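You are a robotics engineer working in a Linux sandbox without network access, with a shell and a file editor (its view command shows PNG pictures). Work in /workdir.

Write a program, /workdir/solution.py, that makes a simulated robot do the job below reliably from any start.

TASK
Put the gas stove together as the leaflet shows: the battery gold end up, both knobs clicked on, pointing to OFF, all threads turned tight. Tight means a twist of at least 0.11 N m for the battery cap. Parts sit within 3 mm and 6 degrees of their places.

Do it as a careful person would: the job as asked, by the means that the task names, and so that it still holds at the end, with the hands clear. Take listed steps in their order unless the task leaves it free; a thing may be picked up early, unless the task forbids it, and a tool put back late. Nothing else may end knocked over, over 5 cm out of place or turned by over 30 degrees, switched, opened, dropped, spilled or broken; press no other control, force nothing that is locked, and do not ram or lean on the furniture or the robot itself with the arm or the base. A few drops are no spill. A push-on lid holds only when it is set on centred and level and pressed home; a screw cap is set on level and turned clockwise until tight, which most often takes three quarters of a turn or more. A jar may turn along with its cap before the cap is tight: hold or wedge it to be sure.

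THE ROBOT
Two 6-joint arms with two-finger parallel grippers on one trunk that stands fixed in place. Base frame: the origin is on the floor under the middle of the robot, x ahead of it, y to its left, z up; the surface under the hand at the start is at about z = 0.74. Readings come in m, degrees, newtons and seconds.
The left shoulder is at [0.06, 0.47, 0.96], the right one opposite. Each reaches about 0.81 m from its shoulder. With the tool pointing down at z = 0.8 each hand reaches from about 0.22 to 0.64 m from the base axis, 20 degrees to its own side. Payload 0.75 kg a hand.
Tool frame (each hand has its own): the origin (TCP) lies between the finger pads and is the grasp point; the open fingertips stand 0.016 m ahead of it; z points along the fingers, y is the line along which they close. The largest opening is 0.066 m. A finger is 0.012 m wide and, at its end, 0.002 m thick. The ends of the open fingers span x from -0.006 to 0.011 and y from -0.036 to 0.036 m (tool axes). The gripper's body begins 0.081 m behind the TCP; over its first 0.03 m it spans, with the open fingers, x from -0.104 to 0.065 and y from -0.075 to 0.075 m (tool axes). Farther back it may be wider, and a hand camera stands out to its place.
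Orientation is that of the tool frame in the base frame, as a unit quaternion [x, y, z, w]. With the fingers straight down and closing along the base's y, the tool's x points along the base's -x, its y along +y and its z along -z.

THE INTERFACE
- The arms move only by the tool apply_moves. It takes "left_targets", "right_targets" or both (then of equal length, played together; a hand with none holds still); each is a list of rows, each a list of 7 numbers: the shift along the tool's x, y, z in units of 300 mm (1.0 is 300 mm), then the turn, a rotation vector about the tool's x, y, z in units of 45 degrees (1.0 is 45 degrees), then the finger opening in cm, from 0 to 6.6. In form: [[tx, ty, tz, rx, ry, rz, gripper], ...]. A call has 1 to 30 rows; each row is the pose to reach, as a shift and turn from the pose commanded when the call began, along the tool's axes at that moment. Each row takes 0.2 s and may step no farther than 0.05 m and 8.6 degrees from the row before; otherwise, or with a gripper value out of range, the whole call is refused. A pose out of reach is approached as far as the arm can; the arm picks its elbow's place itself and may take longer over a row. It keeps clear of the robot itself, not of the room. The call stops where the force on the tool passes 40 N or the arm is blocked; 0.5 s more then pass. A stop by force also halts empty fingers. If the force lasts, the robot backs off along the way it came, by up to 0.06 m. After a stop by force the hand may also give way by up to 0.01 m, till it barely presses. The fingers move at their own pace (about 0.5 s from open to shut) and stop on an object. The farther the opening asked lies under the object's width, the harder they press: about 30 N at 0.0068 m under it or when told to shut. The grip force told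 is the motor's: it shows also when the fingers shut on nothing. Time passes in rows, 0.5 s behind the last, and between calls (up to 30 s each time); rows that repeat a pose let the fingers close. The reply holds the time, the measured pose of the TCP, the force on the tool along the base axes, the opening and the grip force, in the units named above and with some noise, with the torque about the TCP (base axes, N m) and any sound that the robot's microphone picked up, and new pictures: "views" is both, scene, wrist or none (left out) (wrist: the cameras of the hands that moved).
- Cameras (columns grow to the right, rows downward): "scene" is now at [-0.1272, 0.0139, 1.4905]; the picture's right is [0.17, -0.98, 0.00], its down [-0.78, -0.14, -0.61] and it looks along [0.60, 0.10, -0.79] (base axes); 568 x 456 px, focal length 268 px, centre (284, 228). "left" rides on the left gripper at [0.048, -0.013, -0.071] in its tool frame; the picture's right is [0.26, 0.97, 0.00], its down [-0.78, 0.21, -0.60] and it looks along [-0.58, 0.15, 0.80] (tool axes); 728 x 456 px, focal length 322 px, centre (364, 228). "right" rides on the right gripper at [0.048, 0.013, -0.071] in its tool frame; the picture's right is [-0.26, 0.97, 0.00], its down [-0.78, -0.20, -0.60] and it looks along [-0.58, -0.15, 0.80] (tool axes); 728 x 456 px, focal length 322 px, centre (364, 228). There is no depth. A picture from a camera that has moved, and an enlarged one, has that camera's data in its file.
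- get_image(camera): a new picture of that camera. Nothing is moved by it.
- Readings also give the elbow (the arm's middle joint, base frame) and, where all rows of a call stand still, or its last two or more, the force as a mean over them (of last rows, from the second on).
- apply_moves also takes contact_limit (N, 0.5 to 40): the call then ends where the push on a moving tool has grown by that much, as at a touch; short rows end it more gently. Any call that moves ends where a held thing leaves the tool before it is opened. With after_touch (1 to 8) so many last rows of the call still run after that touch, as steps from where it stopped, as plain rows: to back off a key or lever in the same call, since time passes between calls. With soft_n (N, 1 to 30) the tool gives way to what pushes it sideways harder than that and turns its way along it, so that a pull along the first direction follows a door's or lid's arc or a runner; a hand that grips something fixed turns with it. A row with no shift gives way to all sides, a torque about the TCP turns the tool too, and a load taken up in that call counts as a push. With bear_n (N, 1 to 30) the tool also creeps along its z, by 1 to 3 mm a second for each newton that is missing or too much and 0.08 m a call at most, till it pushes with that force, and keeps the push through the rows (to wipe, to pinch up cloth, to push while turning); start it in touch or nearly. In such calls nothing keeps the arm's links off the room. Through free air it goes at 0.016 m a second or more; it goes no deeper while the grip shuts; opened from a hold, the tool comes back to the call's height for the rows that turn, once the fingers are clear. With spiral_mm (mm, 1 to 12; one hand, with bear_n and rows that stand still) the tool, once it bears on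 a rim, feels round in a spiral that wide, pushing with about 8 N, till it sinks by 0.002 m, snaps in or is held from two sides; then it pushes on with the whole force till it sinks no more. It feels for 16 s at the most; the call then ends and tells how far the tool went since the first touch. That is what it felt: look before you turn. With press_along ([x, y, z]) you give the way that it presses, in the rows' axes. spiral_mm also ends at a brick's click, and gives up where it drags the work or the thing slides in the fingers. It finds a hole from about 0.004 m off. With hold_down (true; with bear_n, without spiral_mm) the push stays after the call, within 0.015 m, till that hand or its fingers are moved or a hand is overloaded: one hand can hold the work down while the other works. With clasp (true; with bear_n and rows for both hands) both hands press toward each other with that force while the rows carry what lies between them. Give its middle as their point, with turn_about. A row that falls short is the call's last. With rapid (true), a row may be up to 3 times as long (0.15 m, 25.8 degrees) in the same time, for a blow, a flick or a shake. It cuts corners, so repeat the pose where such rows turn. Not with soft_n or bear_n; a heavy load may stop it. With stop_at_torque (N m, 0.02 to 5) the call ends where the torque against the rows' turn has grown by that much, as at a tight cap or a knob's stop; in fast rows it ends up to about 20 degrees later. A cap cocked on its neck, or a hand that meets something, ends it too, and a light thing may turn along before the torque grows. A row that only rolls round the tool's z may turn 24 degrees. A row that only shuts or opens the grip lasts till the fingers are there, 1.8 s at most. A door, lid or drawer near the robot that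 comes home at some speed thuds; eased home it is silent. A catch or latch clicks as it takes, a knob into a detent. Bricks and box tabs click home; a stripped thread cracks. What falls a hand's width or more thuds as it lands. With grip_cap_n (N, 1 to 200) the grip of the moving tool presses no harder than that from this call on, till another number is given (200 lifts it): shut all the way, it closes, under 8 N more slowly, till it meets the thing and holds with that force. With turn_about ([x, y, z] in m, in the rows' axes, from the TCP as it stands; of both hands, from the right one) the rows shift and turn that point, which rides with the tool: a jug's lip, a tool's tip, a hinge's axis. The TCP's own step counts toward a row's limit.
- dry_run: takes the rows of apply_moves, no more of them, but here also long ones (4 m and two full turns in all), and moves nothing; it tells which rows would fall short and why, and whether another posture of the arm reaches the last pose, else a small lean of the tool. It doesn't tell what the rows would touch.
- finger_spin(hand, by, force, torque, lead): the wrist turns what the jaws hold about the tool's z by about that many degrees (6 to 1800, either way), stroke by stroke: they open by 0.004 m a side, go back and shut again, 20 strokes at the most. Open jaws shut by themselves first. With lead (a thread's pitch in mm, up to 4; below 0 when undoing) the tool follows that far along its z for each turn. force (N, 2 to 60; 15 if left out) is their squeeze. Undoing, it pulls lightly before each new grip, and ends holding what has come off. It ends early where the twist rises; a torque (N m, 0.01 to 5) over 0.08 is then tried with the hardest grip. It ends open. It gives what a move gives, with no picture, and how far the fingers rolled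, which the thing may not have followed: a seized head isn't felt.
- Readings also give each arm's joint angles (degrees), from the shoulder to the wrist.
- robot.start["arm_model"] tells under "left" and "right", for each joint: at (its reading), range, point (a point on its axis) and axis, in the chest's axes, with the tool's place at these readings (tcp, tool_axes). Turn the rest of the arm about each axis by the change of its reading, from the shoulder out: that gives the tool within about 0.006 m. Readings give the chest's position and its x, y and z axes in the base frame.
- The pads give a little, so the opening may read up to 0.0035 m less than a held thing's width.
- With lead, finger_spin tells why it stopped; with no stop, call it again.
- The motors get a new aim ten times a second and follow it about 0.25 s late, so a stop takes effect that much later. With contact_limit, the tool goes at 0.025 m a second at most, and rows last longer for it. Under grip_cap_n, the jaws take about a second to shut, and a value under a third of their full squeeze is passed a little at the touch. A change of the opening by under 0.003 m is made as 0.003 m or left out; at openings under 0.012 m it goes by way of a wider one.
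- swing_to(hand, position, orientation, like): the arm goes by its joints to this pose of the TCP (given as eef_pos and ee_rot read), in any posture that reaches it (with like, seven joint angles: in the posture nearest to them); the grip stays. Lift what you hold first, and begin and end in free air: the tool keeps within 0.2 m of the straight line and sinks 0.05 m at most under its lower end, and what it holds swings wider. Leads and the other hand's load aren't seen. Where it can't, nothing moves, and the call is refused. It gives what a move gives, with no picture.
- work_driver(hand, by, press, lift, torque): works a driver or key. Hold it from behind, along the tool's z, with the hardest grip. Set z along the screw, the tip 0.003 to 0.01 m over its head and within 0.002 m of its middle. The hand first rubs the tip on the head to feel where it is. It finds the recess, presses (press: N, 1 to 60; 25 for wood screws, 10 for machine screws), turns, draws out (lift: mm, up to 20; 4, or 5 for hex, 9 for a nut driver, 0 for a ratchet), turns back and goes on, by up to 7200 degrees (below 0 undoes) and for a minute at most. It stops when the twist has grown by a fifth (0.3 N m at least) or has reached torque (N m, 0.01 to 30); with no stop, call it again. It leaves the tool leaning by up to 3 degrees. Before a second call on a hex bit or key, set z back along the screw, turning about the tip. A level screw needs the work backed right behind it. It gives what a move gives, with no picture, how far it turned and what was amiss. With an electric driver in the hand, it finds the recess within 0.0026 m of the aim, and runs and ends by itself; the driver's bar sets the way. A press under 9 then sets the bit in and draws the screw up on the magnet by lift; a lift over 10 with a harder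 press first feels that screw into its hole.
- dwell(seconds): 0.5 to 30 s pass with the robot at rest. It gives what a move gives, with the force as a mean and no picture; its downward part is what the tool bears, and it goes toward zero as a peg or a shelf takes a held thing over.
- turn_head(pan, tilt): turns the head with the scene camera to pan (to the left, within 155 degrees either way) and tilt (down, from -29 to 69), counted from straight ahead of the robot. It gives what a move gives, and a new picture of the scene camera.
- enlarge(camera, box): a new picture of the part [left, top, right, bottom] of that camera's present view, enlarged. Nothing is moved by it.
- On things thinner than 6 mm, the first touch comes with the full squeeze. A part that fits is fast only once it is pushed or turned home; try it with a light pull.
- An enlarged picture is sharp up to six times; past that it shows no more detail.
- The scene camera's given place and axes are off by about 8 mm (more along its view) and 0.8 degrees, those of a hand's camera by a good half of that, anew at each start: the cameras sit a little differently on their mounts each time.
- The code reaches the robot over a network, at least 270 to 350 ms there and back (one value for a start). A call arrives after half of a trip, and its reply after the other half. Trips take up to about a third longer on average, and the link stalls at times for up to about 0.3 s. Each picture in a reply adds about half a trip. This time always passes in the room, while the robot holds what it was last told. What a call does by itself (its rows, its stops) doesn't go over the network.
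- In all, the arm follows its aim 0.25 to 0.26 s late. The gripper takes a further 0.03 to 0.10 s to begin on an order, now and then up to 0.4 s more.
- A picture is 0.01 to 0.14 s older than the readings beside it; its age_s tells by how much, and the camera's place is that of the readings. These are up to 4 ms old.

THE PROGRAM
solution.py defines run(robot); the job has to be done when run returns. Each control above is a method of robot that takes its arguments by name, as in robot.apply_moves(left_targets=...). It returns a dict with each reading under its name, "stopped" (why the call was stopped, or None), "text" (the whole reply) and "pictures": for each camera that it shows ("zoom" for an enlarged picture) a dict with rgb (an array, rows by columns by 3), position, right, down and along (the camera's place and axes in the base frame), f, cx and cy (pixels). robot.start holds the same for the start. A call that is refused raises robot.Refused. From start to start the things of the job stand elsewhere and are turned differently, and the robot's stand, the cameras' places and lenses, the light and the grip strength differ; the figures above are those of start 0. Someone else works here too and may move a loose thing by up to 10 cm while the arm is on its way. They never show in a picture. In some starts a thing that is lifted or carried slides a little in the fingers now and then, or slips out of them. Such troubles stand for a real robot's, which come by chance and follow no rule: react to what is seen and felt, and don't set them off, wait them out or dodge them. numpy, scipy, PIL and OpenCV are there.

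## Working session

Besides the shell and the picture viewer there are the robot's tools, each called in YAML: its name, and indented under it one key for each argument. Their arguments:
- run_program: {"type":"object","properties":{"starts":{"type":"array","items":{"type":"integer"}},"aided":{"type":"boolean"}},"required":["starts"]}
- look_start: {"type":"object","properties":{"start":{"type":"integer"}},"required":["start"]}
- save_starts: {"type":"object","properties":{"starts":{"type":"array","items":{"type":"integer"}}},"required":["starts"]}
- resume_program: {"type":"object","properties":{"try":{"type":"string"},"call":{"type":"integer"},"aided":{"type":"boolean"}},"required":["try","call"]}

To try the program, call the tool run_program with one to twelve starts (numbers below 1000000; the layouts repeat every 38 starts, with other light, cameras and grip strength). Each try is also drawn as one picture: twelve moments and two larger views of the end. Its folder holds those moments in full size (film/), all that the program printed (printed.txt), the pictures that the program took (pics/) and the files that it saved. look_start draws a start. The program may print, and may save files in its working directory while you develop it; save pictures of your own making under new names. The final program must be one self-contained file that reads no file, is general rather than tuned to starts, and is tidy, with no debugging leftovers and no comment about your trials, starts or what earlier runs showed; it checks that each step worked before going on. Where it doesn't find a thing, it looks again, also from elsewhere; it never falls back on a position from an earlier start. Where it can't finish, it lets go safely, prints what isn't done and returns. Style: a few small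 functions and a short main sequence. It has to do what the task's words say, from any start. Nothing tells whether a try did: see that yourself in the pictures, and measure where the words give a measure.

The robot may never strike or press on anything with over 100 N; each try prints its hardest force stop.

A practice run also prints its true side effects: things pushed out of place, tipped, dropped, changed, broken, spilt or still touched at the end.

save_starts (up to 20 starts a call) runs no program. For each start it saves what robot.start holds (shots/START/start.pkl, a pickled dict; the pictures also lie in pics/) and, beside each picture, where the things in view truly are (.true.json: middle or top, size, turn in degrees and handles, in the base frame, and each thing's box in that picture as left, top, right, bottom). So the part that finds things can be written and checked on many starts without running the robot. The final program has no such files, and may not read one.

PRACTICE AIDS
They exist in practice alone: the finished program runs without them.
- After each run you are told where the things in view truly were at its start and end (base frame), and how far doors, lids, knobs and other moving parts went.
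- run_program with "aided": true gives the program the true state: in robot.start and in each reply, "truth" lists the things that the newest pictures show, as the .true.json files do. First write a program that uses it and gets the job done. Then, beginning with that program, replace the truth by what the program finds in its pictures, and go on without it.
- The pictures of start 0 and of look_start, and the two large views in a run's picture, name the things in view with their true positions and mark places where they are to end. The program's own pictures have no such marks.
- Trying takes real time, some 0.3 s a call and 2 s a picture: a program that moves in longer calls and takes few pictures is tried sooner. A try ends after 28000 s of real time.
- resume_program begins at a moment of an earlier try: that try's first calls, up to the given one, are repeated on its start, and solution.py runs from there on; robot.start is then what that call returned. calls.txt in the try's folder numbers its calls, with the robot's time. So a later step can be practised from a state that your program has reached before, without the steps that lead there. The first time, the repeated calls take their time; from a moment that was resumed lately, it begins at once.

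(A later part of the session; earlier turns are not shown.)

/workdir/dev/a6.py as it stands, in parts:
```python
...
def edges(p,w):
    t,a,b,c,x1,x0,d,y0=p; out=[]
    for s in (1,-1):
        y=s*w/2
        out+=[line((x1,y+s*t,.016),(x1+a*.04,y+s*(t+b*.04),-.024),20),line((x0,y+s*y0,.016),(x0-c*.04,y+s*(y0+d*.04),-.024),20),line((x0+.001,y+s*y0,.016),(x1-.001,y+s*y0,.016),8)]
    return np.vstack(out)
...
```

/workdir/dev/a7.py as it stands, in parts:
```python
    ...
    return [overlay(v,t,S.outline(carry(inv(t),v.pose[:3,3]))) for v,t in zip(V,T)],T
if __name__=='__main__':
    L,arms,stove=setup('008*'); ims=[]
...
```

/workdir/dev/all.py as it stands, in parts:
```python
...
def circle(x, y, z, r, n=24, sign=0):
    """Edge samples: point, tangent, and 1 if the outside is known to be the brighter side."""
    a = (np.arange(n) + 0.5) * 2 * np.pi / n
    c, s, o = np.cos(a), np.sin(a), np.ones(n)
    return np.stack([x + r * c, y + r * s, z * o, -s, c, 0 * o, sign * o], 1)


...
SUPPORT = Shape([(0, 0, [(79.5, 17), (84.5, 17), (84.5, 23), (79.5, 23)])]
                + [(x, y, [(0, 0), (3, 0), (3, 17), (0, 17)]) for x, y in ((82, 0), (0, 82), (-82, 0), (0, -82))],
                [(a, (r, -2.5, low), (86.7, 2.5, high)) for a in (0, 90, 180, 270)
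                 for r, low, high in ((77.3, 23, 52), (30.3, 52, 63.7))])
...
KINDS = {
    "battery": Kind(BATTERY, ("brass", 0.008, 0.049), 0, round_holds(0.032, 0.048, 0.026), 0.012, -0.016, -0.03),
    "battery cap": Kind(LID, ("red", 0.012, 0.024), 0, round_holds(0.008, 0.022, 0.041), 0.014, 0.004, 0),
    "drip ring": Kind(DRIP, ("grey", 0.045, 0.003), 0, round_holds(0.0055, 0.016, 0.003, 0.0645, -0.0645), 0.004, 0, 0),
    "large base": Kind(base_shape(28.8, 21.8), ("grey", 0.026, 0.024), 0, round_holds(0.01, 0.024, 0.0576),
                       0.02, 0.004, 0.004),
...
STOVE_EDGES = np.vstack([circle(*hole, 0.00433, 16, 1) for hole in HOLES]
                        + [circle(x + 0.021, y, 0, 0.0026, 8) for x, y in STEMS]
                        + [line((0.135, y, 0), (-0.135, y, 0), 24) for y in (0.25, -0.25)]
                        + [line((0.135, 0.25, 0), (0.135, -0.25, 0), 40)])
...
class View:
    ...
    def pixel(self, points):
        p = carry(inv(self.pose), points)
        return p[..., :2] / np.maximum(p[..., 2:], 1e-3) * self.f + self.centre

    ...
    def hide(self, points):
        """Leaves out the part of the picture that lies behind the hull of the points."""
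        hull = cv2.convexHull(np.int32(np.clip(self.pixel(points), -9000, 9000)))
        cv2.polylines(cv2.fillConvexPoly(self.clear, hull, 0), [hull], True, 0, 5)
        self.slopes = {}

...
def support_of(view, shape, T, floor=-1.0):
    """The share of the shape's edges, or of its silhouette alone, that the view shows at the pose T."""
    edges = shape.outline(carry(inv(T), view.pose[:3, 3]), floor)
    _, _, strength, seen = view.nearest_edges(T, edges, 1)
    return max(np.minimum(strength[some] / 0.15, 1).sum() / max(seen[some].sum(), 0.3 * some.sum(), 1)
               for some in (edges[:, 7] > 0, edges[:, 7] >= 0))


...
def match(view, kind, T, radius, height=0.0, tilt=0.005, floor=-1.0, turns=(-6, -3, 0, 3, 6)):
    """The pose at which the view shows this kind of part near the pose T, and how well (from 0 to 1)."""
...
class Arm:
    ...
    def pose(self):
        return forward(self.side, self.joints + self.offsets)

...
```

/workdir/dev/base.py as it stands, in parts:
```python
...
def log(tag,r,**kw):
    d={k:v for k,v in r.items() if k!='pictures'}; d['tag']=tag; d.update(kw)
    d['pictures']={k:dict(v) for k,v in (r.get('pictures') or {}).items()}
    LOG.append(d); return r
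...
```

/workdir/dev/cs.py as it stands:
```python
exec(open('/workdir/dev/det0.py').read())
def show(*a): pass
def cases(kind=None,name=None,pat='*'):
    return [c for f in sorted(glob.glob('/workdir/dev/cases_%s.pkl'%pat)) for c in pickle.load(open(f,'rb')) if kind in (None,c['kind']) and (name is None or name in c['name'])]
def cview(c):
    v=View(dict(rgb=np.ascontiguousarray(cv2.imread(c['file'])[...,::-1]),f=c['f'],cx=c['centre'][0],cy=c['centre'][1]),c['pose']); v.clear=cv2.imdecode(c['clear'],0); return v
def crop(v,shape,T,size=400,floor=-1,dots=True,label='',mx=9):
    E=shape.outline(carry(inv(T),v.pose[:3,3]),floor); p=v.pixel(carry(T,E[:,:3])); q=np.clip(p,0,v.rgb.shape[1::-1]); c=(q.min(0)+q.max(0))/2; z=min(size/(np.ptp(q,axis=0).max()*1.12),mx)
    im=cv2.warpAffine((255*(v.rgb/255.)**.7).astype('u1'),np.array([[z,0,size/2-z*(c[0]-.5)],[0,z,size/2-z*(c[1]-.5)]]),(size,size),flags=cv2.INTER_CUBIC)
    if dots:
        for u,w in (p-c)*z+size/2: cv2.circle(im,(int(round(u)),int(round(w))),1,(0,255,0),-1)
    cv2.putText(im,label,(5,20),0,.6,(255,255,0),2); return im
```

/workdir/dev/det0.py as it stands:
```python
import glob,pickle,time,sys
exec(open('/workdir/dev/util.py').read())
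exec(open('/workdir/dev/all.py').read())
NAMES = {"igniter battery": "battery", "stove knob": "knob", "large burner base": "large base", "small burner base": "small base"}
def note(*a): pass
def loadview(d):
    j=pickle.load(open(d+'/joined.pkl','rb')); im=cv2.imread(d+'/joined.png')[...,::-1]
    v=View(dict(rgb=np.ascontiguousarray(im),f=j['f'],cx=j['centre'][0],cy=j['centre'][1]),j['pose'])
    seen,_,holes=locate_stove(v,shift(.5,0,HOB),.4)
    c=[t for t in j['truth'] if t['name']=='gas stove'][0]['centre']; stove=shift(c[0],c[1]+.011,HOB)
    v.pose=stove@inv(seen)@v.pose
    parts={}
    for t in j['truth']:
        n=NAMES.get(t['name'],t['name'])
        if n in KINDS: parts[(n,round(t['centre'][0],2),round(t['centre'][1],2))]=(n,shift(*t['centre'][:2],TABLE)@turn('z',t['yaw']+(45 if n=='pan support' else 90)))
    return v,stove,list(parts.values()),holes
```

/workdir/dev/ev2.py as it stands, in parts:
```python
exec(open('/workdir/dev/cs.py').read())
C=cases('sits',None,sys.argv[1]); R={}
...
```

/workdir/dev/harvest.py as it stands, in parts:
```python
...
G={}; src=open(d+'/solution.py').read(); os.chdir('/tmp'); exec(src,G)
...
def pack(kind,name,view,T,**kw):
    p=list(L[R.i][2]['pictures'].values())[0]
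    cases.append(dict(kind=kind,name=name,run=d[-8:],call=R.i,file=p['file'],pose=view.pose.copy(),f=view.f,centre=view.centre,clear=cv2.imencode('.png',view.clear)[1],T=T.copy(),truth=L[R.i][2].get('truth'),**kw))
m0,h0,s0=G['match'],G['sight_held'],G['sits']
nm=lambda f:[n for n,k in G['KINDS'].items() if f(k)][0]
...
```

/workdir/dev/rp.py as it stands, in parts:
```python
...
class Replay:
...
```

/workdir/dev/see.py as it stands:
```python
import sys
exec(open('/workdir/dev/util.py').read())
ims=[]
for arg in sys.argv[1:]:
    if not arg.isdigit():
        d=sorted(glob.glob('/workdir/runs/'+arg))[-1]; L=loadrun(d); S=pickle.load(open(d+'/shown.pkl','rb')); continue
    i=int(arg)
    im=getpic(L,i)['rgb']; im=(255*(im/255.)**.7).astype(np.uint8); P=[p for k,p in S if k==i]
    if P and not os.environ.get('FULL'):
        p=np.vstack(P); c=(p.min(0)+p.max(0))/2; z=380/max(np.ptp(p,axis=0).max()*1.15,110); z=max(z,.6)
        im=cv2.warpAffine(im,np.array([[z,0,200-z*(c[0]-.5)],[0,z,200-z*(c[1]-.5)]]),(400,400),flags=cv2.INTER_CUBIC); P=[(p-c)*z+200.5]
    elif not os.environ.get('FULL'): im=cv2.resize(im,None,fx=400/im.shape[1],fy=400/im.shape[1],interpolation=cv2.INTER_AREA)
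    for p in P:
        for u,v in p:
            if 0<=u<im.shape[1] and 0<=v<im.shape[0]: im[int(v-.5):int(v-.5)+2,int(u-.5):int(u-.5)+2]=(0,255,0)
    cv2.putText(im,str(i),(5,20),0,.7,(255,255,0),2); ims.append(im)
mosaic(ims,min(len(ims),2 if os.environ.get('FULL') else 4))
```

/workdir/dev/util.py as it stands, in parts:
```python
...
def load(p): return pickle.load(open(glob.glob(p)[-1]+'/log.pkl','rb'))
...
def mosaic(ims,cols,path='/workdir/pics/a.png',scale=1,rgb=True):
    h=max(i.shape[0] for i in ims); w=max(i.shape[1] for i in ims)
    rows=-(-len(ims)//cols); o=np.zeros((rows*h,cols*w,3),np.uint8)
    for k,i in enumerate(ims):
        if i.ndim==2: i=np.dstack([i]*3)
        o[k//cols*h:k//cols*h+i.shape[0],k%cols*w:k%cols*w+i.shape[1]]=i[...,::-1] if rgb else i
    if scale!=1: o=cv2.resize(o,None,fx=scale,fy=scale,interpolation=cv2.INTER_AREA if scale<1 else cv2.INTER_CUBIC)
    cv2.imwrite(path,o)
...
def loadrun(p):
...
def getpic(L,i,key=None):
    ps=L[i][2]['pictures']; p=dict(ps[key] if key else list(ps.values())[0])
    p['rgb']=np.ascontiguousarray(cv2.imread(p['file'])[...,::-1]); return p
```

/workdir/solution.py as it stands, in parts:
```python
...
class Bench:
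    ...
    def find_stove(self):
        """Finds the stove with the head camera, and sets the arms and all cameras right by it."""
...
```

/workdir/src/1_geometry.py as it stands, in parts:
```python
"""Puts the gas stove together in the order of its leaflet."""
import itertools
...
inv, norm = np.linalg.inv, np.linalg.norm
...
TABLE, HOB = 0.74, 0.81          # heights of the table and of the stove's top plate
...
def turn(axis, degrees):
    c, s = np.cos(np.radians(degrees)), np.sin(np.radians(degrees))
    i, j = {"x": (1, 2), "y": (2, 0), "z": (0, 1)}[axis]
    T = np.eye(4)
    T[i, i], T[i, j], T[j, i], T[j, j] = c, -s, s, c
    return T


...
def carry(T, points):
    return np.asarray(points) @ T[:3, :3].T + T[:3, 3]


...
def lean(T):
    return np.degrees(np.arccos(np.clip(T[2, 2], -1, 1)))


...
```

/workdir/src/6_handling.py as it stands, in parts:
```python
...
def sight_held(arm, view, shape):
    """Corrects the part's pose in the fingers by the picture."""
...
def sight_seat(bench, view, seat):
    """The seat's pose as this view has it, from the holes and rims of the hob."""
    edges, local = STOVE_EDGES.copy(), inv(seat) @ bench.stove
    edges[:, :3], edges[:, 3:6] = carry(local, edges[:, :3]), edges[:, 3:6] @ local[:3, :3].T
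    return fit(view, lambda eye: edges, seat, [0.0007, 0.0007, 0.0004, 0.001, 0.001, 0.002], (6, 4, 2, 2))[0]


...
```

View /workdir/pics/a.png

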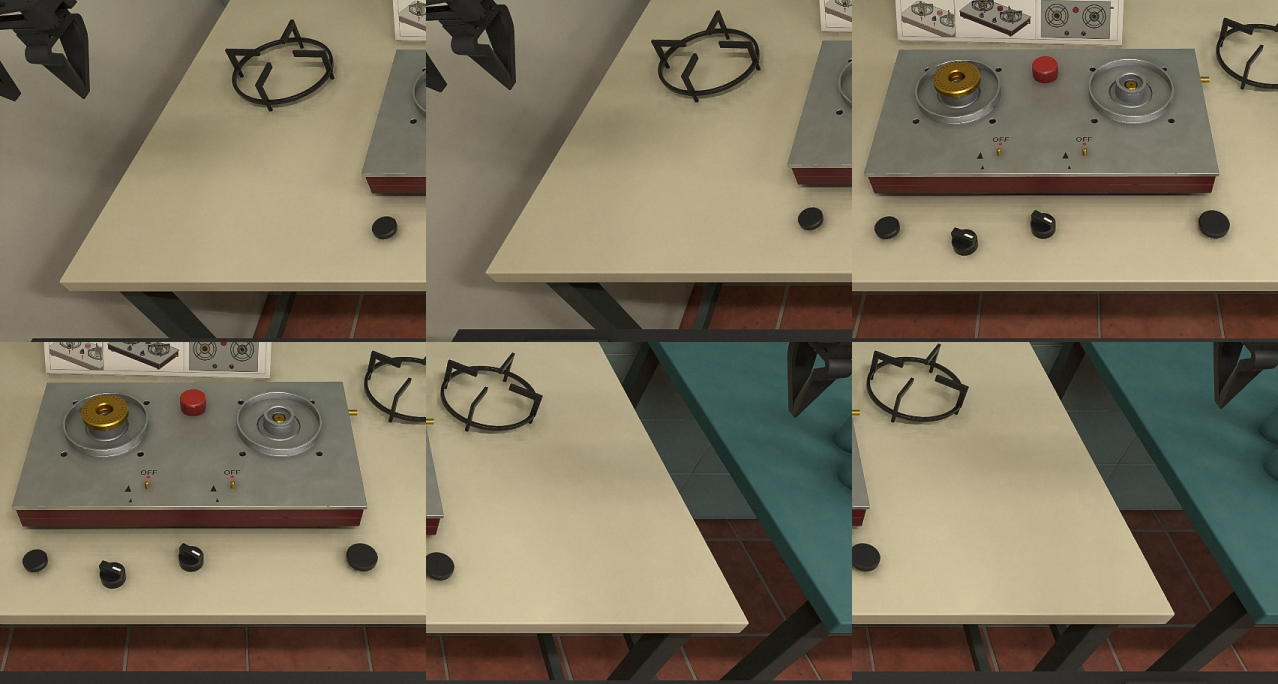

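```bash
cd /workdir; f(){ sed 's/  */ /g' runs/012_start$1/notes.txt | grep -B$2 -A$3 -m$4 "$5" | cut -c1-140; echo ======; }; f 85 6 0 1 "did not close"; f 91 6 0 1 "did not close"; f 90 6 0 1 "did not close"; f 90 2 5 1 "no longer" | grep -v settle; f 87 30 0 1 "not go in" | grep -v "settle\|wiggle 0.00[34]"; grep -h -A12 "plan large flame" runs/012*/notes.txt | grep "held" | awk '{printf "%s ",$3}'; grep -h "plan large flame" runs/012*/notes.txt | awk '{printf "%s%s/%s ",substr($6,1,1),$11,$12}'
```

```text
[355] plan large flame ring right relay 4.2 (0, 0, 0.023) 0 [ 369.95 -296.12 739.99] 29 [ 359.76 -118.18 740. ] 50
[357] inspect large flame ring 0.88 [ 1.29 -0.07 -0.06] turn 0.0
[361] settle 3 [-0.05 0.54 0.31]
[362] settle 1 [-0.97 -0.4 -0.15]
[363] settle 1 [-0.8 -0.06 -0.47]
[364] gripped 0.0157 [-0.1 -0.14 -0.76]
[364] TROUBLE large flame ring the fingers did not close on it
======
[358] plan large flame ring right relay 3.5 (0, 0, 0.023) 0 [ 368.31 -352.47 739.96] 21 [355.55 -69.53 740. ] 54
[360] inspect large flame ring 0.9 [ 0.87 -0.22 -0.05] turn 0.0
[364] settle 3 [-0.87 0.77 -0.09]
[365] settle 1 [-1.08 0.44 -0.14]
[367] settle 2 [1.37 1.11 0.34]
[368] gripped 0.0161 [1.67 1.11 0.44]
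[368] TROUBLE large flame ring the fingers did not close on it
======
[427] plan small burner cap right direct 1.9 (0, 0, 0) 30 [328.08 139.04 739.99] 36 [ 531.53 -188.65 842. ] 31
[429] inspect small burner cap 0.89 [ 6.96 1.48 -0.46] turn 0.0
[432] settle 2 [ 0.11 -0.66 1.98]
[433] settle 1 [0.99 1.15 6.57]
[435] settle 2 [-1.54 0.63 5.72]
[436] gripped 0.0259 [-2.82 1.35 6.42]
[436] TROUBLE small burner cap the fingers did not close on it
======
[90] plan battery cap right direct 1.7 (0, 0, 0) 30 [ 306.77 -138.24 740. ] 8 [575.94 -53.11 810. ] 39
[92] inspect battery cap 0.0 [-10.79 -7.09 0.01] turn 0.0
[92] TROUBLE battery cap it is no longer as it was seen
[100] stove moved [-0.03 -0.03 -0. ] 0.0067
[100] lost battery cap 0.0
[100] at seat battery cap 0.0 [-13.36 -1.92 0.02] 4.59
[100] found battery cap 0.96 [ 278.86 -183.87 740. ]
[100] plan battery cap right direct 4.1 (0, 0, 0) 30 [ 278.86 -183.87 740. ] 98 [575.91 -53.13 810. ] 39
======
[369] seat [0.66 1.15 0.27]
[373] down [0.6 1.28 3.76] [-3.6 -3.2 12.8]
[375] wiggle 0.002 [0.87 1.41 3.55] [-3.2 -3.1 11.6]
[381] wiggle 0.006 [1.79 0.78 3.96] [2.3 1.9 3.5]
[383] held 0.54 [ 0.5 0.01 -0.17] [-0.17 -0.11 0. ]
[383] seat [-0.03 0.55 -0.21]
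[387] down [1.82 1.68 3.96] [-1.6 -1.2 6.6]
[389] wiggle 0.002 [2.22 1.59 3.85] [-0.6 -1.1 10.2]
[395] wiggle 0.006 [2.32 0.68 3.86] [4.2 3.1 2. ]
[397] held 0.51 [ 0.13 -0.03 -0.05] [-0.1 0.03 -0. ]
[397] seat [-0.35 0.43 -0.37]
[401] down [1.76 1.4 4.17] [-1.7 -3.8 6.9]
[403] wiggle 0.002 [1.96 2.62 4.05] [-1.3 -2.7 8.2]
[409] wiggle 0.006 [3.02 0.52 4.09] [4.5 3. 2.8]
[411] held 0.57 [-0.01 0.01 -0.02] [ 0.33 -0.28 0. ]
[411] seat [0. 0. 0.]
[413] put [-0.08 2.31 1.12] [-0.2 -2.3 1.7]
[417] TROUBLE small burner cap it does not go in
======
0.91 0.96 0.85 0.87 0.88 0.9 0.9 0.89 0.92 0.92 0.85 0.94 stopped large 0.26 stopped large 0.89 0.9 r0.023)/0 l-0.023)/20 r0.023)/0 r0.023)/10 l-0.023)/30 r0.023)/10 l-0.023)/10 r0.023)/0 l-0.023)/20 r0.023)/0 l-0.023)/20 r0.023)/10 l-0.023)/20 r0.023)/45 r-0.023)/45 r0.023)/0 r0.023)/10 l-0.023)/20 
```

```bash
cd /workdir && export OMP_NUM_THREADS=1 && python - <<'E'
exec(open('/workdir/dev/util.py').read())
import pickle
L=loadrun('/workdir/runs/012_start84'); S=pickle.load(open('/workdir/runs/012_start84/shown.pkl','rb'))
ims=[]
for i in (372,393,404,414):
    im=getpic(L,i)['rgb']; p=np.vstack([p for k,p in S if k==i]); c=(p.min(0)+p.max(0))/2; z=300/(np.ptp(p,axis=0).max()*1.3)
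    ims.append(cv2.warpAffine((255*(im/255.)**.55).astype('u1'),np.array([[z,0,160-z*c[0]],[0,z,160-z*c[1]]]),(320,320),flags=cv2.INTER_CUBIC))
mosaic(ims,4)
E
```

```text
(no output)
```

View /workdir/pics/a.png

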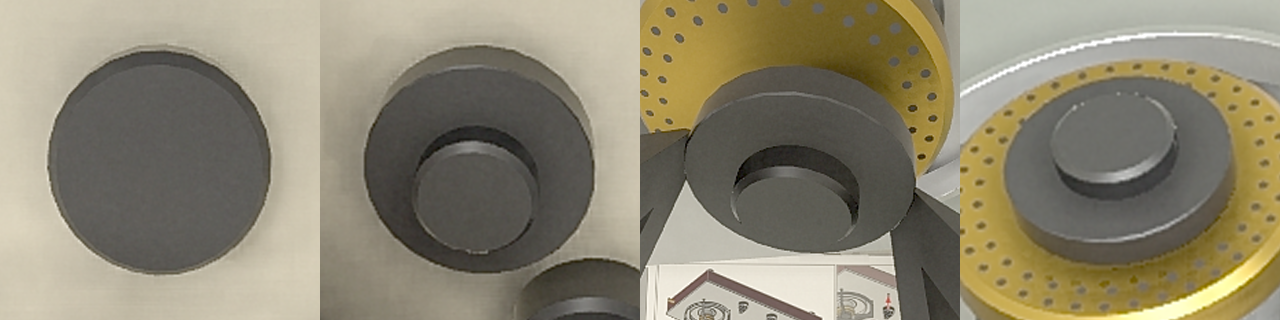

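```bash
cd /workdir && export OMP_NUM_THREADS=1 && cat > dev/tr.py <<'E'
# truth of one thing over a range of calls, printed when it changes
import sys
exec(open('/workdir/dev/util.py').read())
L=pickle.load(open(sorted(glob.glob('/workdir/runs/'+sys.argv[1]))[-1]+'/log.pkl','rb')); last=None
for i in range(int(sys.argv[3]),int(sys.argv[4])+1):
    r=L[i][2]; t=[(np.round(np.array(t['centre'])*1e3).astype(int).tolist(),t['tilt']) for t in r.get('truth',[]) if sys.argv[2] in t['name']]
    if t!=last: print(i,*t,r.get('left_width'),r.get('right_width'),end=' | ')
    last=t
print()
E
python dev/tr.py 012_start85 "large flame" 355 368; python dev/tr.py 012_start91 "large flame" 358 372;  python dev/tr.py 012_start90 "small burner cap" 425 440; python dev/tr.py 012_start87 "small burner cap" 355 385;python dev/tr.py 012_start87 "small flame" 355 420; grep -A4 "plan small burner cap" runs/012_start87/notes.txt | grep -v settle | cut -c1-130; python dev/see.py 012_start85 357 012_start91 360 012_start90 429 338 012_start87 361 369 383 397
```

```text
355 ([369, -298, 749], 0) None None | 358 ([425, -323, 749], 0) 0.0661 0.0357 | 
358 ([372, -353, 749], 0) None None | 361 ([439, -381, 749], 0) 0.066 0.036 | 
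425 ([338, 144, 748], 0) 0.0656 0.064 | 436 ([342, 149, 748], 0) 0.0656 0.0259 | 
355 ([245, 149, 748], 0) 0.0642 0.0642 | 367 ([243, 149, 748], 0) 0.0642 0.0333 | 368 ([491, -86, 872], 1) 0.0642 0.0333 | 369 ([491, -86, 870], 1) None None | 370 ([492, -85, 865], 1) 0.0642 0.0333 | 371 ([491, -84, 864], 1) 0.0642 0.0333 | 372 ([491, -84, 861], 1) 0.0642 0.0333 | 373 ([492, -83, 855], 1) 0.0642 0.0333 | 378 ([493, -84, 855], 1) 0.0642 0.0333 | 381 ([493, -83, 855], 1) 0.0642 0.0333 | 382 ([489, -85, 869], 1) 0.0642 0.0333 | 383 ([489, -85, 868], 1) None None | 384 ([489, -85, 863], 1) 0.0642 0.0333 | 385 ([489, -85, 862], 1) 0.0642 0.0333 | 
355 ([489, -84, 840], 0) 0.0642 0.0642 | 373 ([490, -83, 840], 1) 0.0642 0.0333 | 374 ([491, -84, 840], 0) 0.0642 0.0333 | 378 ([492, -84, 840], 1) 0.0642 0.0333 | 380 ([492, -84, 841], 1) 0.0642 0.0333 | 382 ([491, -84, 840], 0) 0.0642 0.0333 | 390 ([492, -85, 840], 0) 0.0642 0.0333 | 391 ([492, -84, 840], 0) 0.0642 0.0333 | 392 ([492, -84, 840], 1) 0.0642 0.0333 | 393 ([492, -84, 840], 0) 0.0642 0.0333 | 394 ([492, -85, 840], 0) 0.0642 0.0333 | 402 ([491, -84, 840], 0) 0.0642 0.0333 | 404 ([492, -84, 840], 0) 0.0642 0.0333 | 406 ([492, -85, 840], 0) 0.0642 0.0333 | 
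[358] plan small burner cap right direct 3.9 (0, 0, 0) 30 [241.41 149.08 740.  ] 104 [485.61 -86.11 842.  ] 42
[360]   inspect small burner cap 0.95 [-2.31 -0.94 -0.12] turn -0.0
--
[425] plan small burner cap right direct 4.5 (0, 0, 0) 20 [242.79 149.74 740.  ] 104 [485.71 -86.11 842.  ] 42
[427]   inspect small burner cap 0.95 [-1.38  0.32  2.57] turn -0.0Traceback (most recent call last):
  File "/workdir/dev/see.py", line 8, in <module>
    im=getpic(L,i)['rgb']; im=(255*(im/255.)**.7).astype(np.uint8); P=[p for k,p in S if k==i]
       ~~~~~~^^^^^
  File "<string>", line 32, in getpic
IndexError: list index out of range
```

```bash
cd /workdir && export OMP_NUM_THREADS=1 && FULL=1 python dev/see.py 012_start90 429 338 012_start87 369 383; python - <<'E'
import pickle,numpy as np
L=pickle.load(open('/workdir/runs/012_start90/log.pkl','rb'))
for i in range(430,437): r=L[i][2]; print(i,r['right_eef_pos'],r['right_wrist_force'],r['right_wrist_torque'],r['right_joint angles'],r['right_elbow'])
E
grep "^\[[0-9]*\] \(left\|right\|fingers\)" runs/012_start90/notes.txt runs/012_start87/notes.txt | cut -c24-170
```

```text
430 [0.3244, 0.1546, 0.7947] [-2.9, -10.6, 2.2] [0.06, -0.02, -0.01] [72.1, 62.1, 0.0, 45.1, -24.9, 45.5, 46.6] [0.15, -0.1911, 1.0482]
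431 [0.3262, 0.1554, 0.7909] [-1.1, -2.1, 2.5] [-0.08, 0.06, 0.04] [72.1, 62.7, 0.0, 44.9, -25.8, 44.8, 47.5] [0.15, -0.1901, 1.0451]
432 [0.3241, 0.1503, 0.7838] [3.8, 12.9, -3.0] [-0.06, 0.03, -0.01] [72.1, 62.2, 0.0, 47.0, -26.1, 43.9, 48.1] [0.1503, -0.191, 1.047]
433 [0.3249, 0.1521, 0.7799] [-3.7, -11.1, 2.1] [0.04, 0.0, 0.05] [72.1, 63.0, 0.0, 46.2, -26.3, 43.6, 48.4] [0.15, -0.1901, 1.043]
434 [0.3245, 0.1517, 0.7765] [-0.1, -0.5, 1.9] [-0.09, 0.08, -0.03] [72.1, 63.1, 0.0, 46.7, -26.6, 43.0, 48.7] [0.1499, -0.19, 1.042]
435 [0.3223, 0.1516, 0.775] [-0.1, -2.3, 0.5] [0.05, 0.03, 0.05] [72.4, 63.2, 0.0, 46.7, -26.7, 43.3, 49.0] [0.149, -0.1891, 1.0419]
436 [0.321, 0.1523, 0.7757] [-0.6, -1.3, 0.2] [0.09, -0.07, 0.0] [72.4, 63.2, 0.0, 46.7, -26.4, 43.2, 48.7] [0.149, -0.1891, 1.0419]
txt:[12] fingers left 0.99 [ 1.88 -1.01 -1.52]
txt:[26] left 7 [ 0.   -0.03 -0.2  -3.86  2.68 -2.85] [-0.29  0.7   2.9 ] [-0.26 -0.14 -0.11] [497.39 -63.15 810.  ]
txt:[28] fingers right 0.96 [ 0.57 -2.89  4.57]
txt:[42] right 5 [-1.16 -0.31  0.44  1.97  2.19 -0.41] [ 1.97  2.49 -3.64] [-0.08  0.17  0.12] [505.94 -53.51 810.  ]
txt:[9] fingers left 0.95 [-1.14  0.16 -2.27]
txt:[23] left 7 [ 0.04  0.41 -0.6   0.02  1.6  -1.78] [ 0.2  -1.93  1.51] [0.16 0.06 0.02] [461.03  49.53 810.  ]
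txt:[25] fingers right 0.99 [-7.25  1.42  4.6 ]
txt:[39] right 5 [-0.    0.07  0.01 -0.41  1.36  1.47] [-2.45 -2.17 -7.4 ] [ 0.16 -0.37 -0.17] [461.26  49.01 810.  ]
```

View /workdir/pics/a.png

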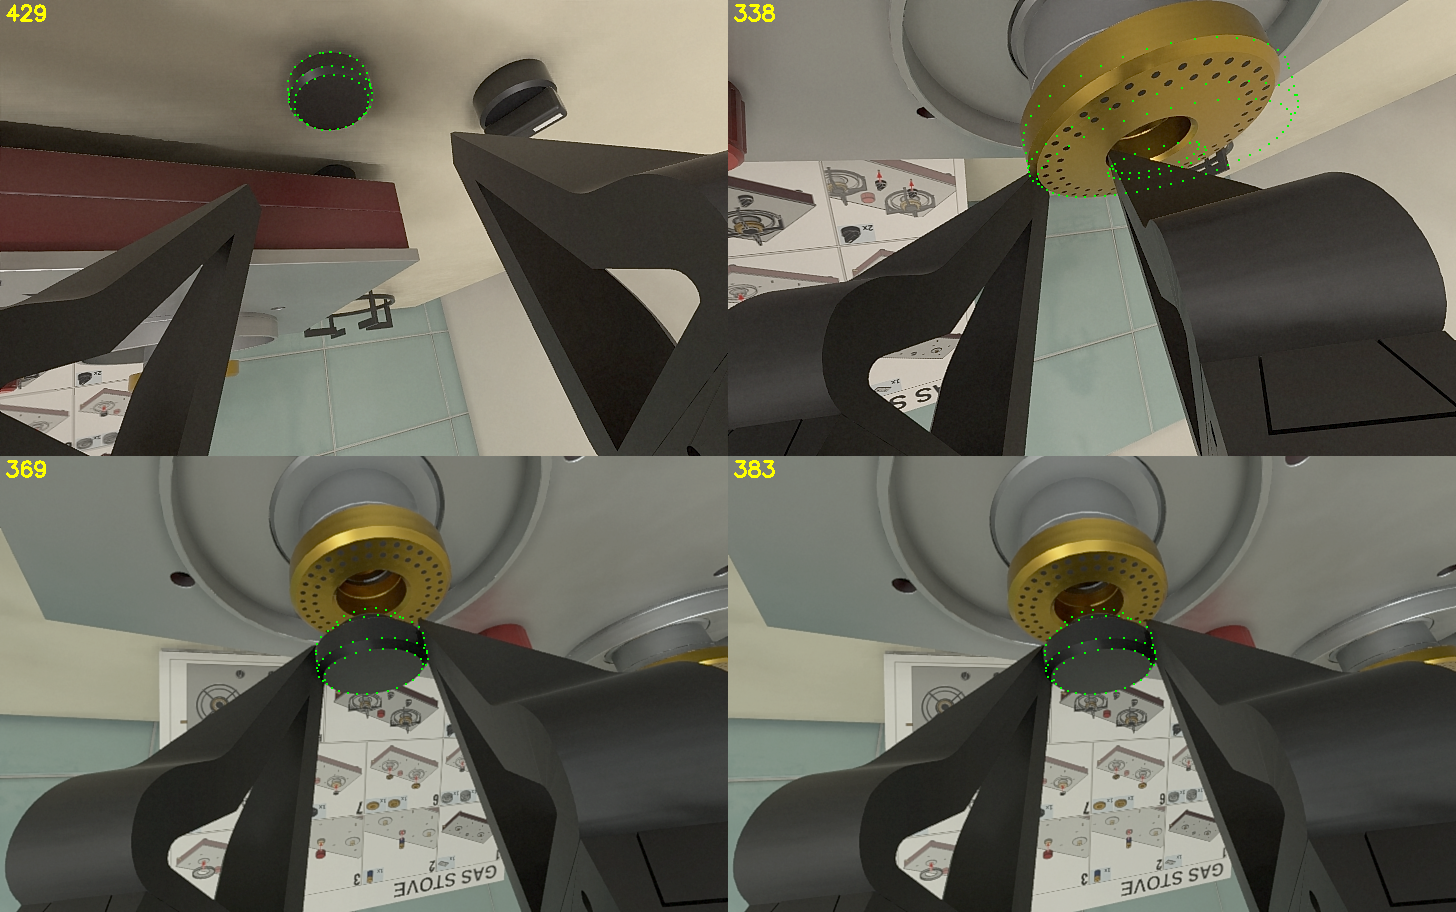

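```bash
cd /workdir && export OMP_NUM_THREADS=1 && python - <<'E'
import pickle,numpy as np,glob,re
L=pickle.load(open('/workdir/runs/012_start90/log.pkl','rb'))
for i in (433,435): print(i,[l for l in L[i][2]['text'].split('\n') if not re.match(r'(left|right|chest|head|t:)',l)], np.round(L[i][1]['right_targets'][-1],3))
E
cat > dev/ins.py <<'E'
import sys,re,glob
R={}
for d in sorted(glob.glob('/workdir/runs/'+sys.argv[1])):
    cur=None
    for l in open(d+'/notes.txt'):
        l=re.sub(r'\s+',' ',l.strip())
        m=re.match(r'\[(\d+)\] plan (.*) (left|right) (direct|relay) \S+ \(.*?\) (\S+)',l)
        if m: cur=[d[-2:],m.group(5),[],0,[],m.group(1)]; (R.setdefault(m.group(2),[]).append(cur) if m.group(4)=='direct' else 0)
        elif cur and ' held ' in l and 'thing' not in l: cur[2].append(int(100*float(l.split()[2])))
        elif cur and 'wiggle' in l: cur[3]+=1
for n,r in R.items():
    print('%16s'%n,' '.join('t%s:%s'%(c[1],c[2][0] if c[2] else '-')+('*w%d@%s:%s'%(c[3],c[0],c[5]) if c[3] else '') for c in r))
E
python dev/ins.py '012*'
```

```text
433 [] [ 4.1e-02  1.0e-03  5.4e-02  6.0e-03  1.3e-02 -6.0e-03  5.5e+00]
435 [] [-1.6e-02  6.0e-03 -1.9e-02 -8.0e-03 -1.2e-02  3.0e-03  5.5e+00]
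         battery t20:100*w2@84:42 t45:82*w1@85:42 t30:96 t20:91 t38:96 t38:99*w3@89:42 t30:95*w3@90:59 t38:90
     battery cap t38:86 t52:83 t30:88*w1@86:64 t20:97 t38:78*w1@88:65 t38:70 t30:- t30:89*w2@90:100 t38:84
       drip ring t0:21 t0:67*w1@84:217 t10:85*w1@85:227 t10:73 t0:76 t0:85 t0:60 t0:79 t10:28 t10:48*w1@88:225 t10:67 t10:82 t10:83 t0:22 t10:79*w4@91:197 t20:78
      large base t20:78 t30:85 t10:81*w1@86:253 t20:70 t20:67 t20:77 t45:81*w3@90:237 t20:- t30:71
      small base t38:97 t30:74 t10:77 t38:95 t20:76 t20:69 t10:75 t30:79
large flame ring t20:96*w1@84:324 t30:87 t10:90 t20:89 t20:92 t20:94 t45:- t45:26 t20:90
small flame ring t38:82 t30:86 t10:92 t38:88 t10:97 t20:94 t10:95 t30:-
large burner cap t0:- t20:94 t30:86 t10:100 t20:88 t20:81 t38:82*w1@89:434 t45:72*w4@90:395
small burner cap t20:91 t30:67 t10:91 t30:56*w12@87:358 t20:84 t38:67 t38:54 t30:- t38:68
     pan support t30:56*w1@84:433 t10:41 t30:62 t20:49 t0:46 t10:60 t20:49 t10:56 t30:28*w1@88:476 t10:33 t38:68 t30:56 t38:62 t10:37
            knob t0:81*w1@84:480 t10:100 t10:97*w1@85:580 t10:93 t0:98 t0:84*w1@86:566 t0:72 t0:82 t10:91 t0:93*w1@88:551 t0:100 t0:96 t-15:94*w2@90:514 t0:90
```

```bash
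cd /workdir && export OMP_NUM_THREADS=1 && python - <<'E'
s=open('dev/harvest.py').read()
i=s.index('m0,h0,s0='); j=s.index('try: G[')
s=s[:i]+'''m0,h0,p0,c0=G['match'],G['sight_held'],G['present'],G['Bench'].close_view
nm=lambda f:[n for n,k in G['KINDS'].items() if f(k)][0]
ctx={}
def match(view,kind,T,radius,*a,**k):
    if radius==.012: pack('inspect',nm(lambda x:x is kind),view,T)
    if radius==.009: pack('sits',nm(lambda x:x is kind),view,T,stove=ctx['stove'])
    return m0(view,kind,T,radius,*a,**k)
def present(bench,part,arm,target,depth):
    ctx.update(stove=bench.stove,target=target); return p0(bench,part,arm,target,depth)
def held(arm,view,shape):
    pack('held',nm(lambda x:x.shape is shape),view,arm.pose@arm.held,tool=arm.pose,side=arm.side,width=arm.width,**ctx); return h0(arm,view,shape)
G.update(match=match,sight_held=held,present=present)
'''+s[j:]
open('dev/harvest.py','w').write(s)
E
(for s in 84 85 86 87; do python dev/harvest.py 012_start$s; done > /tmp/h0 2>&1 &
for s in 88 89 90 91; do python dev/harvest.py 012_start$s; done > /tmp/h1 2>&1; wait); sleep 20; cat /tmp/h0 /tmp/h1
cat > dev/ev3.py <<'E'
exec(open('/workdir/dev/cs.py').read())
class B: pass
def evalheld(c,est):
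    v=cview(c); k=KINDS[c['name']]; b=B(); b.stove=c['stove']; a=B(); a.pose=c['tool']; a.held=inv(c['tool'])@c['T']; a.width=c['width']; a.side=c['side']
    s=est(a,v,k.shape); P=a.pose@a.held
    if k.shape is not SUPPORT: v.hide(carry(P,k.shape.edges[:,:3]))
    seat=sight_seat(b,v,c['target'])
    nm={v:k for k,v in NAMES.items()}.get(c['name'],c['name'])
    st=[t for t in c['truth'] if t['name']=='gas stove'][0]['centre']; true_seat=np.array([st[0],st[1]+.011,HOB])+(inv(c['stove'])@c['target'])[:3,3]
    mid=carry(P,(0,0,k.shape.height/2)); t=min([t for t in c['truth'] if t['name']==nm],key=lambda t:norm(t['centre']-mid))
    e=(mid-seat[:3,3])-(t['centre']-true_seat); az=np.degrees(np.arctan2(-a.pose[0,1],a.pose[1,1]))
    return s,carry(turn('z',-az),e)*1e3,lean(P),t['tilt'],P
def current(a,v,shape):
    sight_held(a,v,shape); return support_of(v,shape,a.pose@a.held)
def table(est,pat='012*',names=None):
    R={};E=[]
    for c in cases('held',None,pat):
        if c['target'][2,3]<.77 or (names and not any(n in c['name'] for n in names)): continue
        s,e,l,tl,_=evalheld(c,est); E.append(e)
        R.setdefault(c['name'],[]).append('%s:%d %d(%.0f %.0f %.0f)'%(c['run'][-2:],c['call'],100*s,*(e+1e-9))+('L%.0f/%.0f'%(l,tl) if abs(l-tl)>2.5 or tl>4 else ''))
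    for n,r in R.items(): print(n,' '.join(r).replace('-0','0'))
    E=np.array(E); print('mean',E.mean(0),'rms',np.sqrt((E**2).mean(0)),'median',np.median(abs(E),0))
if __name__=='__main__' and len(sys.argv)>1: table(current,sys.argv[1])
E
python dev/ev3.py '012*'
```

```text
47
55
54
53
52
50
51
32
battery 84:51 99(0 1 0) 85:51 81(0 1 -1) 86:52 95(1 -1 0) 87:49 91(0 0 -1) 88:52 95(0 -1 -1) 89:53 99(0 0 0) 90:52 88(0 0 0) 90:71 95(2 -4 -1) 91:54 90(-1 0 0)
battery cap 84:76 85(1 -1 -1) 85:77 83(1 0 -1) 86:77 88(2 0 0) 87:72 96(1 1 1) 88:75 77(2 1 -1) 89:83 70(1 1 -1) 90:110 89(3 -5 -1) 91:76 84(2 1 -1)
drip ring 84:205 9(-2 -1 0) 84:227 67(-1 0 3) 85:238 84(0 -1 0) 85:260 72(1 -2 0) 86:204 76(0 1 1) 86:225 85(0 -1 2) 87:159 60(0 1 1) 87:179 79(1 0 1) 88:215 10(2 1 2) 88:236 47(-1 -1 2) 89:233 66(-1 1 1) 89:254 81(-1 0 1) 90:205 83(-1 0 0) 90:226 18(-1 -2 1) 91:207 78(-1 -1 2) 91:238 78(0 0 2)
large base 84:252 74(-1 0 0) 84:269 78(0 0 1) 85:302 84(0 0 0) 86:246 69(2 -2 3) 86:264 80(0 0 1) 87:201 72(0 0 1) 87:218 69(-1 0 0) 88:280 66(0 -1 1) 89:276 60(-1 1 2) 89:296 77(-1 1 0) 90:247 80(4 -6 1) 91:302 71(-1 0 1)
small base 84:294 97(-1 1 0) 85:342 74(0 0 1) 86:291 66(-1 -1 1) 86:309 77(-1 0 1) 87:240 94(1 1 -1) 88:303 59(0 0 0) 88:320 76(1 -1 2) 89:319 74(0 0 0) 89:340 69(2 0 2) 90:293 74(0 -1 0) 91:347 78(0 0 1)
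large flame ring 84:317 91(0 0 1) 84:334 95(0 0 1) 85:404 86(1 0 2) 86:334 87(0 -1 1) 86:352 90(0 0 1) 87:261 90(0 -1 0) 87:279 89(0 1 0) 88:365 92(2 0 2) 89:366 84(1 0 2) 89:384 94(0 0 0) 90:338 8(4 -4 5)L0/9 91:409 89(0 1 1)
small flame ring 84:360 82(1 2 0) 85:444 86(1 0 0) 86:379 87(-1 0 0) 86:398 92(0 1 1) 87:305 88(1 0 -1) 88:387 74(-1 0 0) 88:405 96(0 0 1) 89:404 78(0 0 0) 89:422 94(0 0 0) 90:385 94(1 -1 -1)
large burner cap 84:404 93(1 0 -5)L2/179 85:488 86(2 0 -1) 86:424 93(0 -1 0) 86:445 100(0 0 0) 87:328 100(1 0 0) 87:346 87(1 0 -1) 88:427 100(1 -1 -2) 88:446 80(1 0 0) 89:446 81(2 0 -1) 90:407 72(4 -6 -2)
small burner cap 84:423 91(0 0 0) 85:526 66(0 0 0) 86:466 100(-1 0 0) 86:485 91(0 1 2) 87:369 57(-1 0 1) 87:383 54(0 0 0) 87:397 50(1 0 0) 87:436 84(0 0 0) 88:467 66(1 0 0) 89:471 53(0 1 1) 90:457 67(1 -3 0)
pan support 84:445 55(1 0 0) 84:468 41(0 0 1) 85:549 62(1 0 1) 85:569 48(0 -1 0) 86:505 45(1 -1 0) 86:525 59(1 0 1) 87:456 49(-1 0 0) 87:476 56(0 0 2) 88:488 17(-3 -1 0) 88:510 31(1 1 0) 89:490 68(1 1 1) 89:512 55(0 0 0) 90:480 62(0 1 0) 90:503 19(1 1 0)
knob 84:494 80(1 0 0) 84:528 100(-1 0 -1) 85:591 96(1 1 0) 85:625 93(1 0 -1) 86:549 97(1 0 0) 86:579 84(1 0 -1) 87:500 71(1 1 -1) 87:526 82(0 1 0) 88:533 90(2 1 -2) 88:563 92(0 0 -1) 89:536 100(0 0 -1) 89:570 96(0 -1 1) 90:527 93(0 -2 -2) 90:561 89(3 0 -1)
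mean [ 0.35 -0.19  0.22] rms [1.14 1.26 1.16] median [0.63 0.45 0.71]
```

```bash
cd /workdir && export OMP_NUM_THREADS=1 && cat dev/rp.py | head -30; cat > dev/sv.py <<'E'
# replays the survey of a run with its own code; shows holes per view and keeps the sightings
import sys
exec(open('/workdir/dev/rp.py').read())
for d in sorted(glob.glob('/workdir/runs/'+sys.argv[1])):
    L=loadrun(d); G={}; os.chdir('/tmp'); exec(open(d+'/solution.py').read(),G); R=Replay(L); G['note']=lambda *a:None
    l0=G['locate_stove']; o=[]
    def ls(v,s,r):
        out=l0(v,s,r); o.append(out[2]); return out
    G['locate_stove']=ls
    b=G['Bench'](R); b.find_stove()
    c=[t for t in L[0][2]['truth'] if t['name']=='gas stove'][0]['centre']
    print(d[-2:],o,(b.stove[:2,3]-[c[0],c[1]+.011])*1e3,'%.1f'%G['heading'](b.stove),*[np.round(a.offsets,1) for a in b.arms],flush=True)
E
python dev/sv.py '012*'
```

```text
# offline replay helpers
exec(open('/workdir/dev/util.py').read())
class Replay:
    class Refused(Exception): pass
    class End(Exception): pass
    def __init__(s,L): s.L=L; s.i=0; s.start=s._rep(0)
    def _rep(s,i):
        r=dict(s.L[i][2]); r['pictures']={k:getpic(s.L,i,k) for k in r['pictures']}; return r
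    def __getattr__(s,name):
        def call(**kw):
            s.i+=1
            if s.i>=len(s.L): raise Replay.End()
            assert s.L[s.i][0]==name,(s.i,s.L[s.i][0],name)
            return s._rep(s.i)
        return call
def run_code(run):
    d=sorted(glob.glob('/workdir/runs/'+run))[-1]
    return open(d+'/solution.py').read().split('# ---- development wrapper')[0]
def last_reading(L,i):
    while 'left_eef_pos' not in L[i][2]: i-=1
    return L[i][2]
def view_at(L,i,arms,scene=None):
    cam=L[i][1].get('camera')
    pic=getpic(L,i)
    if cam=='scene': return View(pic,scene.pose)
    a=arms[cam]; a.take(last_reading(L,i)); return a.look(pic)
def overlay(view,T,E,im=None,col=(0,255,0),scale=1):
    im=cv2.resize(view.rgb,None,fx=scale,fy=scale,interpolation=cv2.INTER_CUBIC) if im is None else im
    for u,v in view.pixel(carry(T,E[:,:3]))*scale:
        if 1<=u<im.shape[1]-1 and 1<=v<im.shape[0]-1: im[int(v-.5):int(v-.5)+2,int(u-.5):int(u-.5)+2]=col
84 [8, 5, 4, 8, 3, 4, 4, 3, 4, 5, 4, 1, 5, 3, 2] [-0.06  1.55] -0.1 [-0.8 -0.1  0.5  2.4 -0.8 -3.6] [-0.7 -0.  -0.1  2.3  0.3  2.4]
85 [7, 3, 4, 7, 2, 3, 2, 4, 3, 6, 3, 1, 4, 2, 2] [-1.    3.12] 0.4 [-0.4  0.3 -0.1  2.2  0.9 -2.5] [ 0.9  0.1 -0.3 -1.2 -0.7  1.5]
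86 [8, 5, 3, 6, 1, 5, 4, 3, 4, 5, 3, 1, 6, 3, 3] [7.25 0.77] 0.4 [ 0.5  0.1 -0.2 -0.7 -1.1 -2.4] [ 0.5 -0.2  0.4 -0.9 -3.5 -0.4]
87 [8, 3, 4, 5, 3, 4, 3, 4, 4, 5, 4, 1, 5, 3, 2] [-3.74 -0.99] -0.3 [-0.   0.4 -0.7  0.   1.6 -1.9] [-0.   0.1  0.  -0.4  1.4  1.5]
88 [8, 5, 4, 5, 1, 3, 2, 3, 5, 5, 4, 2, 6, 3, 3] [-0.82 -1.74] -0.3 [-0.3  0.1 -0.4  0.3  0.   2.5] [-1.  -0.2  0.   1.9  1.  -0.9]
89 [8, 3, 4, 6, 1, 3, 2, 3, 3, 5, 4, 1, 6, 2, 2] [ 4.02 -5.97] -0.2 [ 0.1  0.3 -0.8 -1.9 -1.5 -1.4] [ 1.   0.5 -0.6 -4.4 -0.2  1.8]
90 [8, 3, 3, 7, 4, 3, 4, 4, 3, 5, 2, 2, 4, 3, 3] [-9.06 -3.51] 0.3 [ 1.1 -0.1 -0.  -3.8  2.7 -2.4] [-1.2 -0.3  0.4  2.   2.2 -0.4]
91 [8, 3, 4, 5, 3, 3, 2, 4, 3, 5, 3, 1, 6, 3, 2] [-4.47  0.52] -0.0 [-0.6  0.  -0.1  1.7  1.3  1.3] [ 0.9  0.3 -0.4 -2.2  1.4  3.4]
```

```bash
cd /workdir && export OMP_NUM_THREADS=1 && cat > /tmp/v.py <<'E'
exec(open('/workdir/dev/cs.py').read())
want=[('90',71),('90',110),('90',247),('90',407),('88',215),('90',561),('85',51),('86',204),('88',488)]
C={(c['run'][-2:],c['call']):c for c in cases('held',None,'012*')}
ims=[]
for w in want:
    c=C[w]; v=cview(c); im=(255*(v.rgb/255.)**.7).astype('u1')
    for u,y in v.pixel(carry(c['stove'],STOVE_EDGES[:,:3])):
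        if 0<u<727 and 0<y<455: cv2.circle(im,(int(u),int(y)),1,(0,255,0),-1)
    cv2.putText(im,'%s:%d'%w,(5,30),0,1,(255,255,0),2); ims.append(cv2.resize(im,None,fx=.72,fy=.72,interpolation=cv2.INTER_AREA))
mosaic(ims,3)
E
python /tmp/v.py
```

```text
(no output)
```

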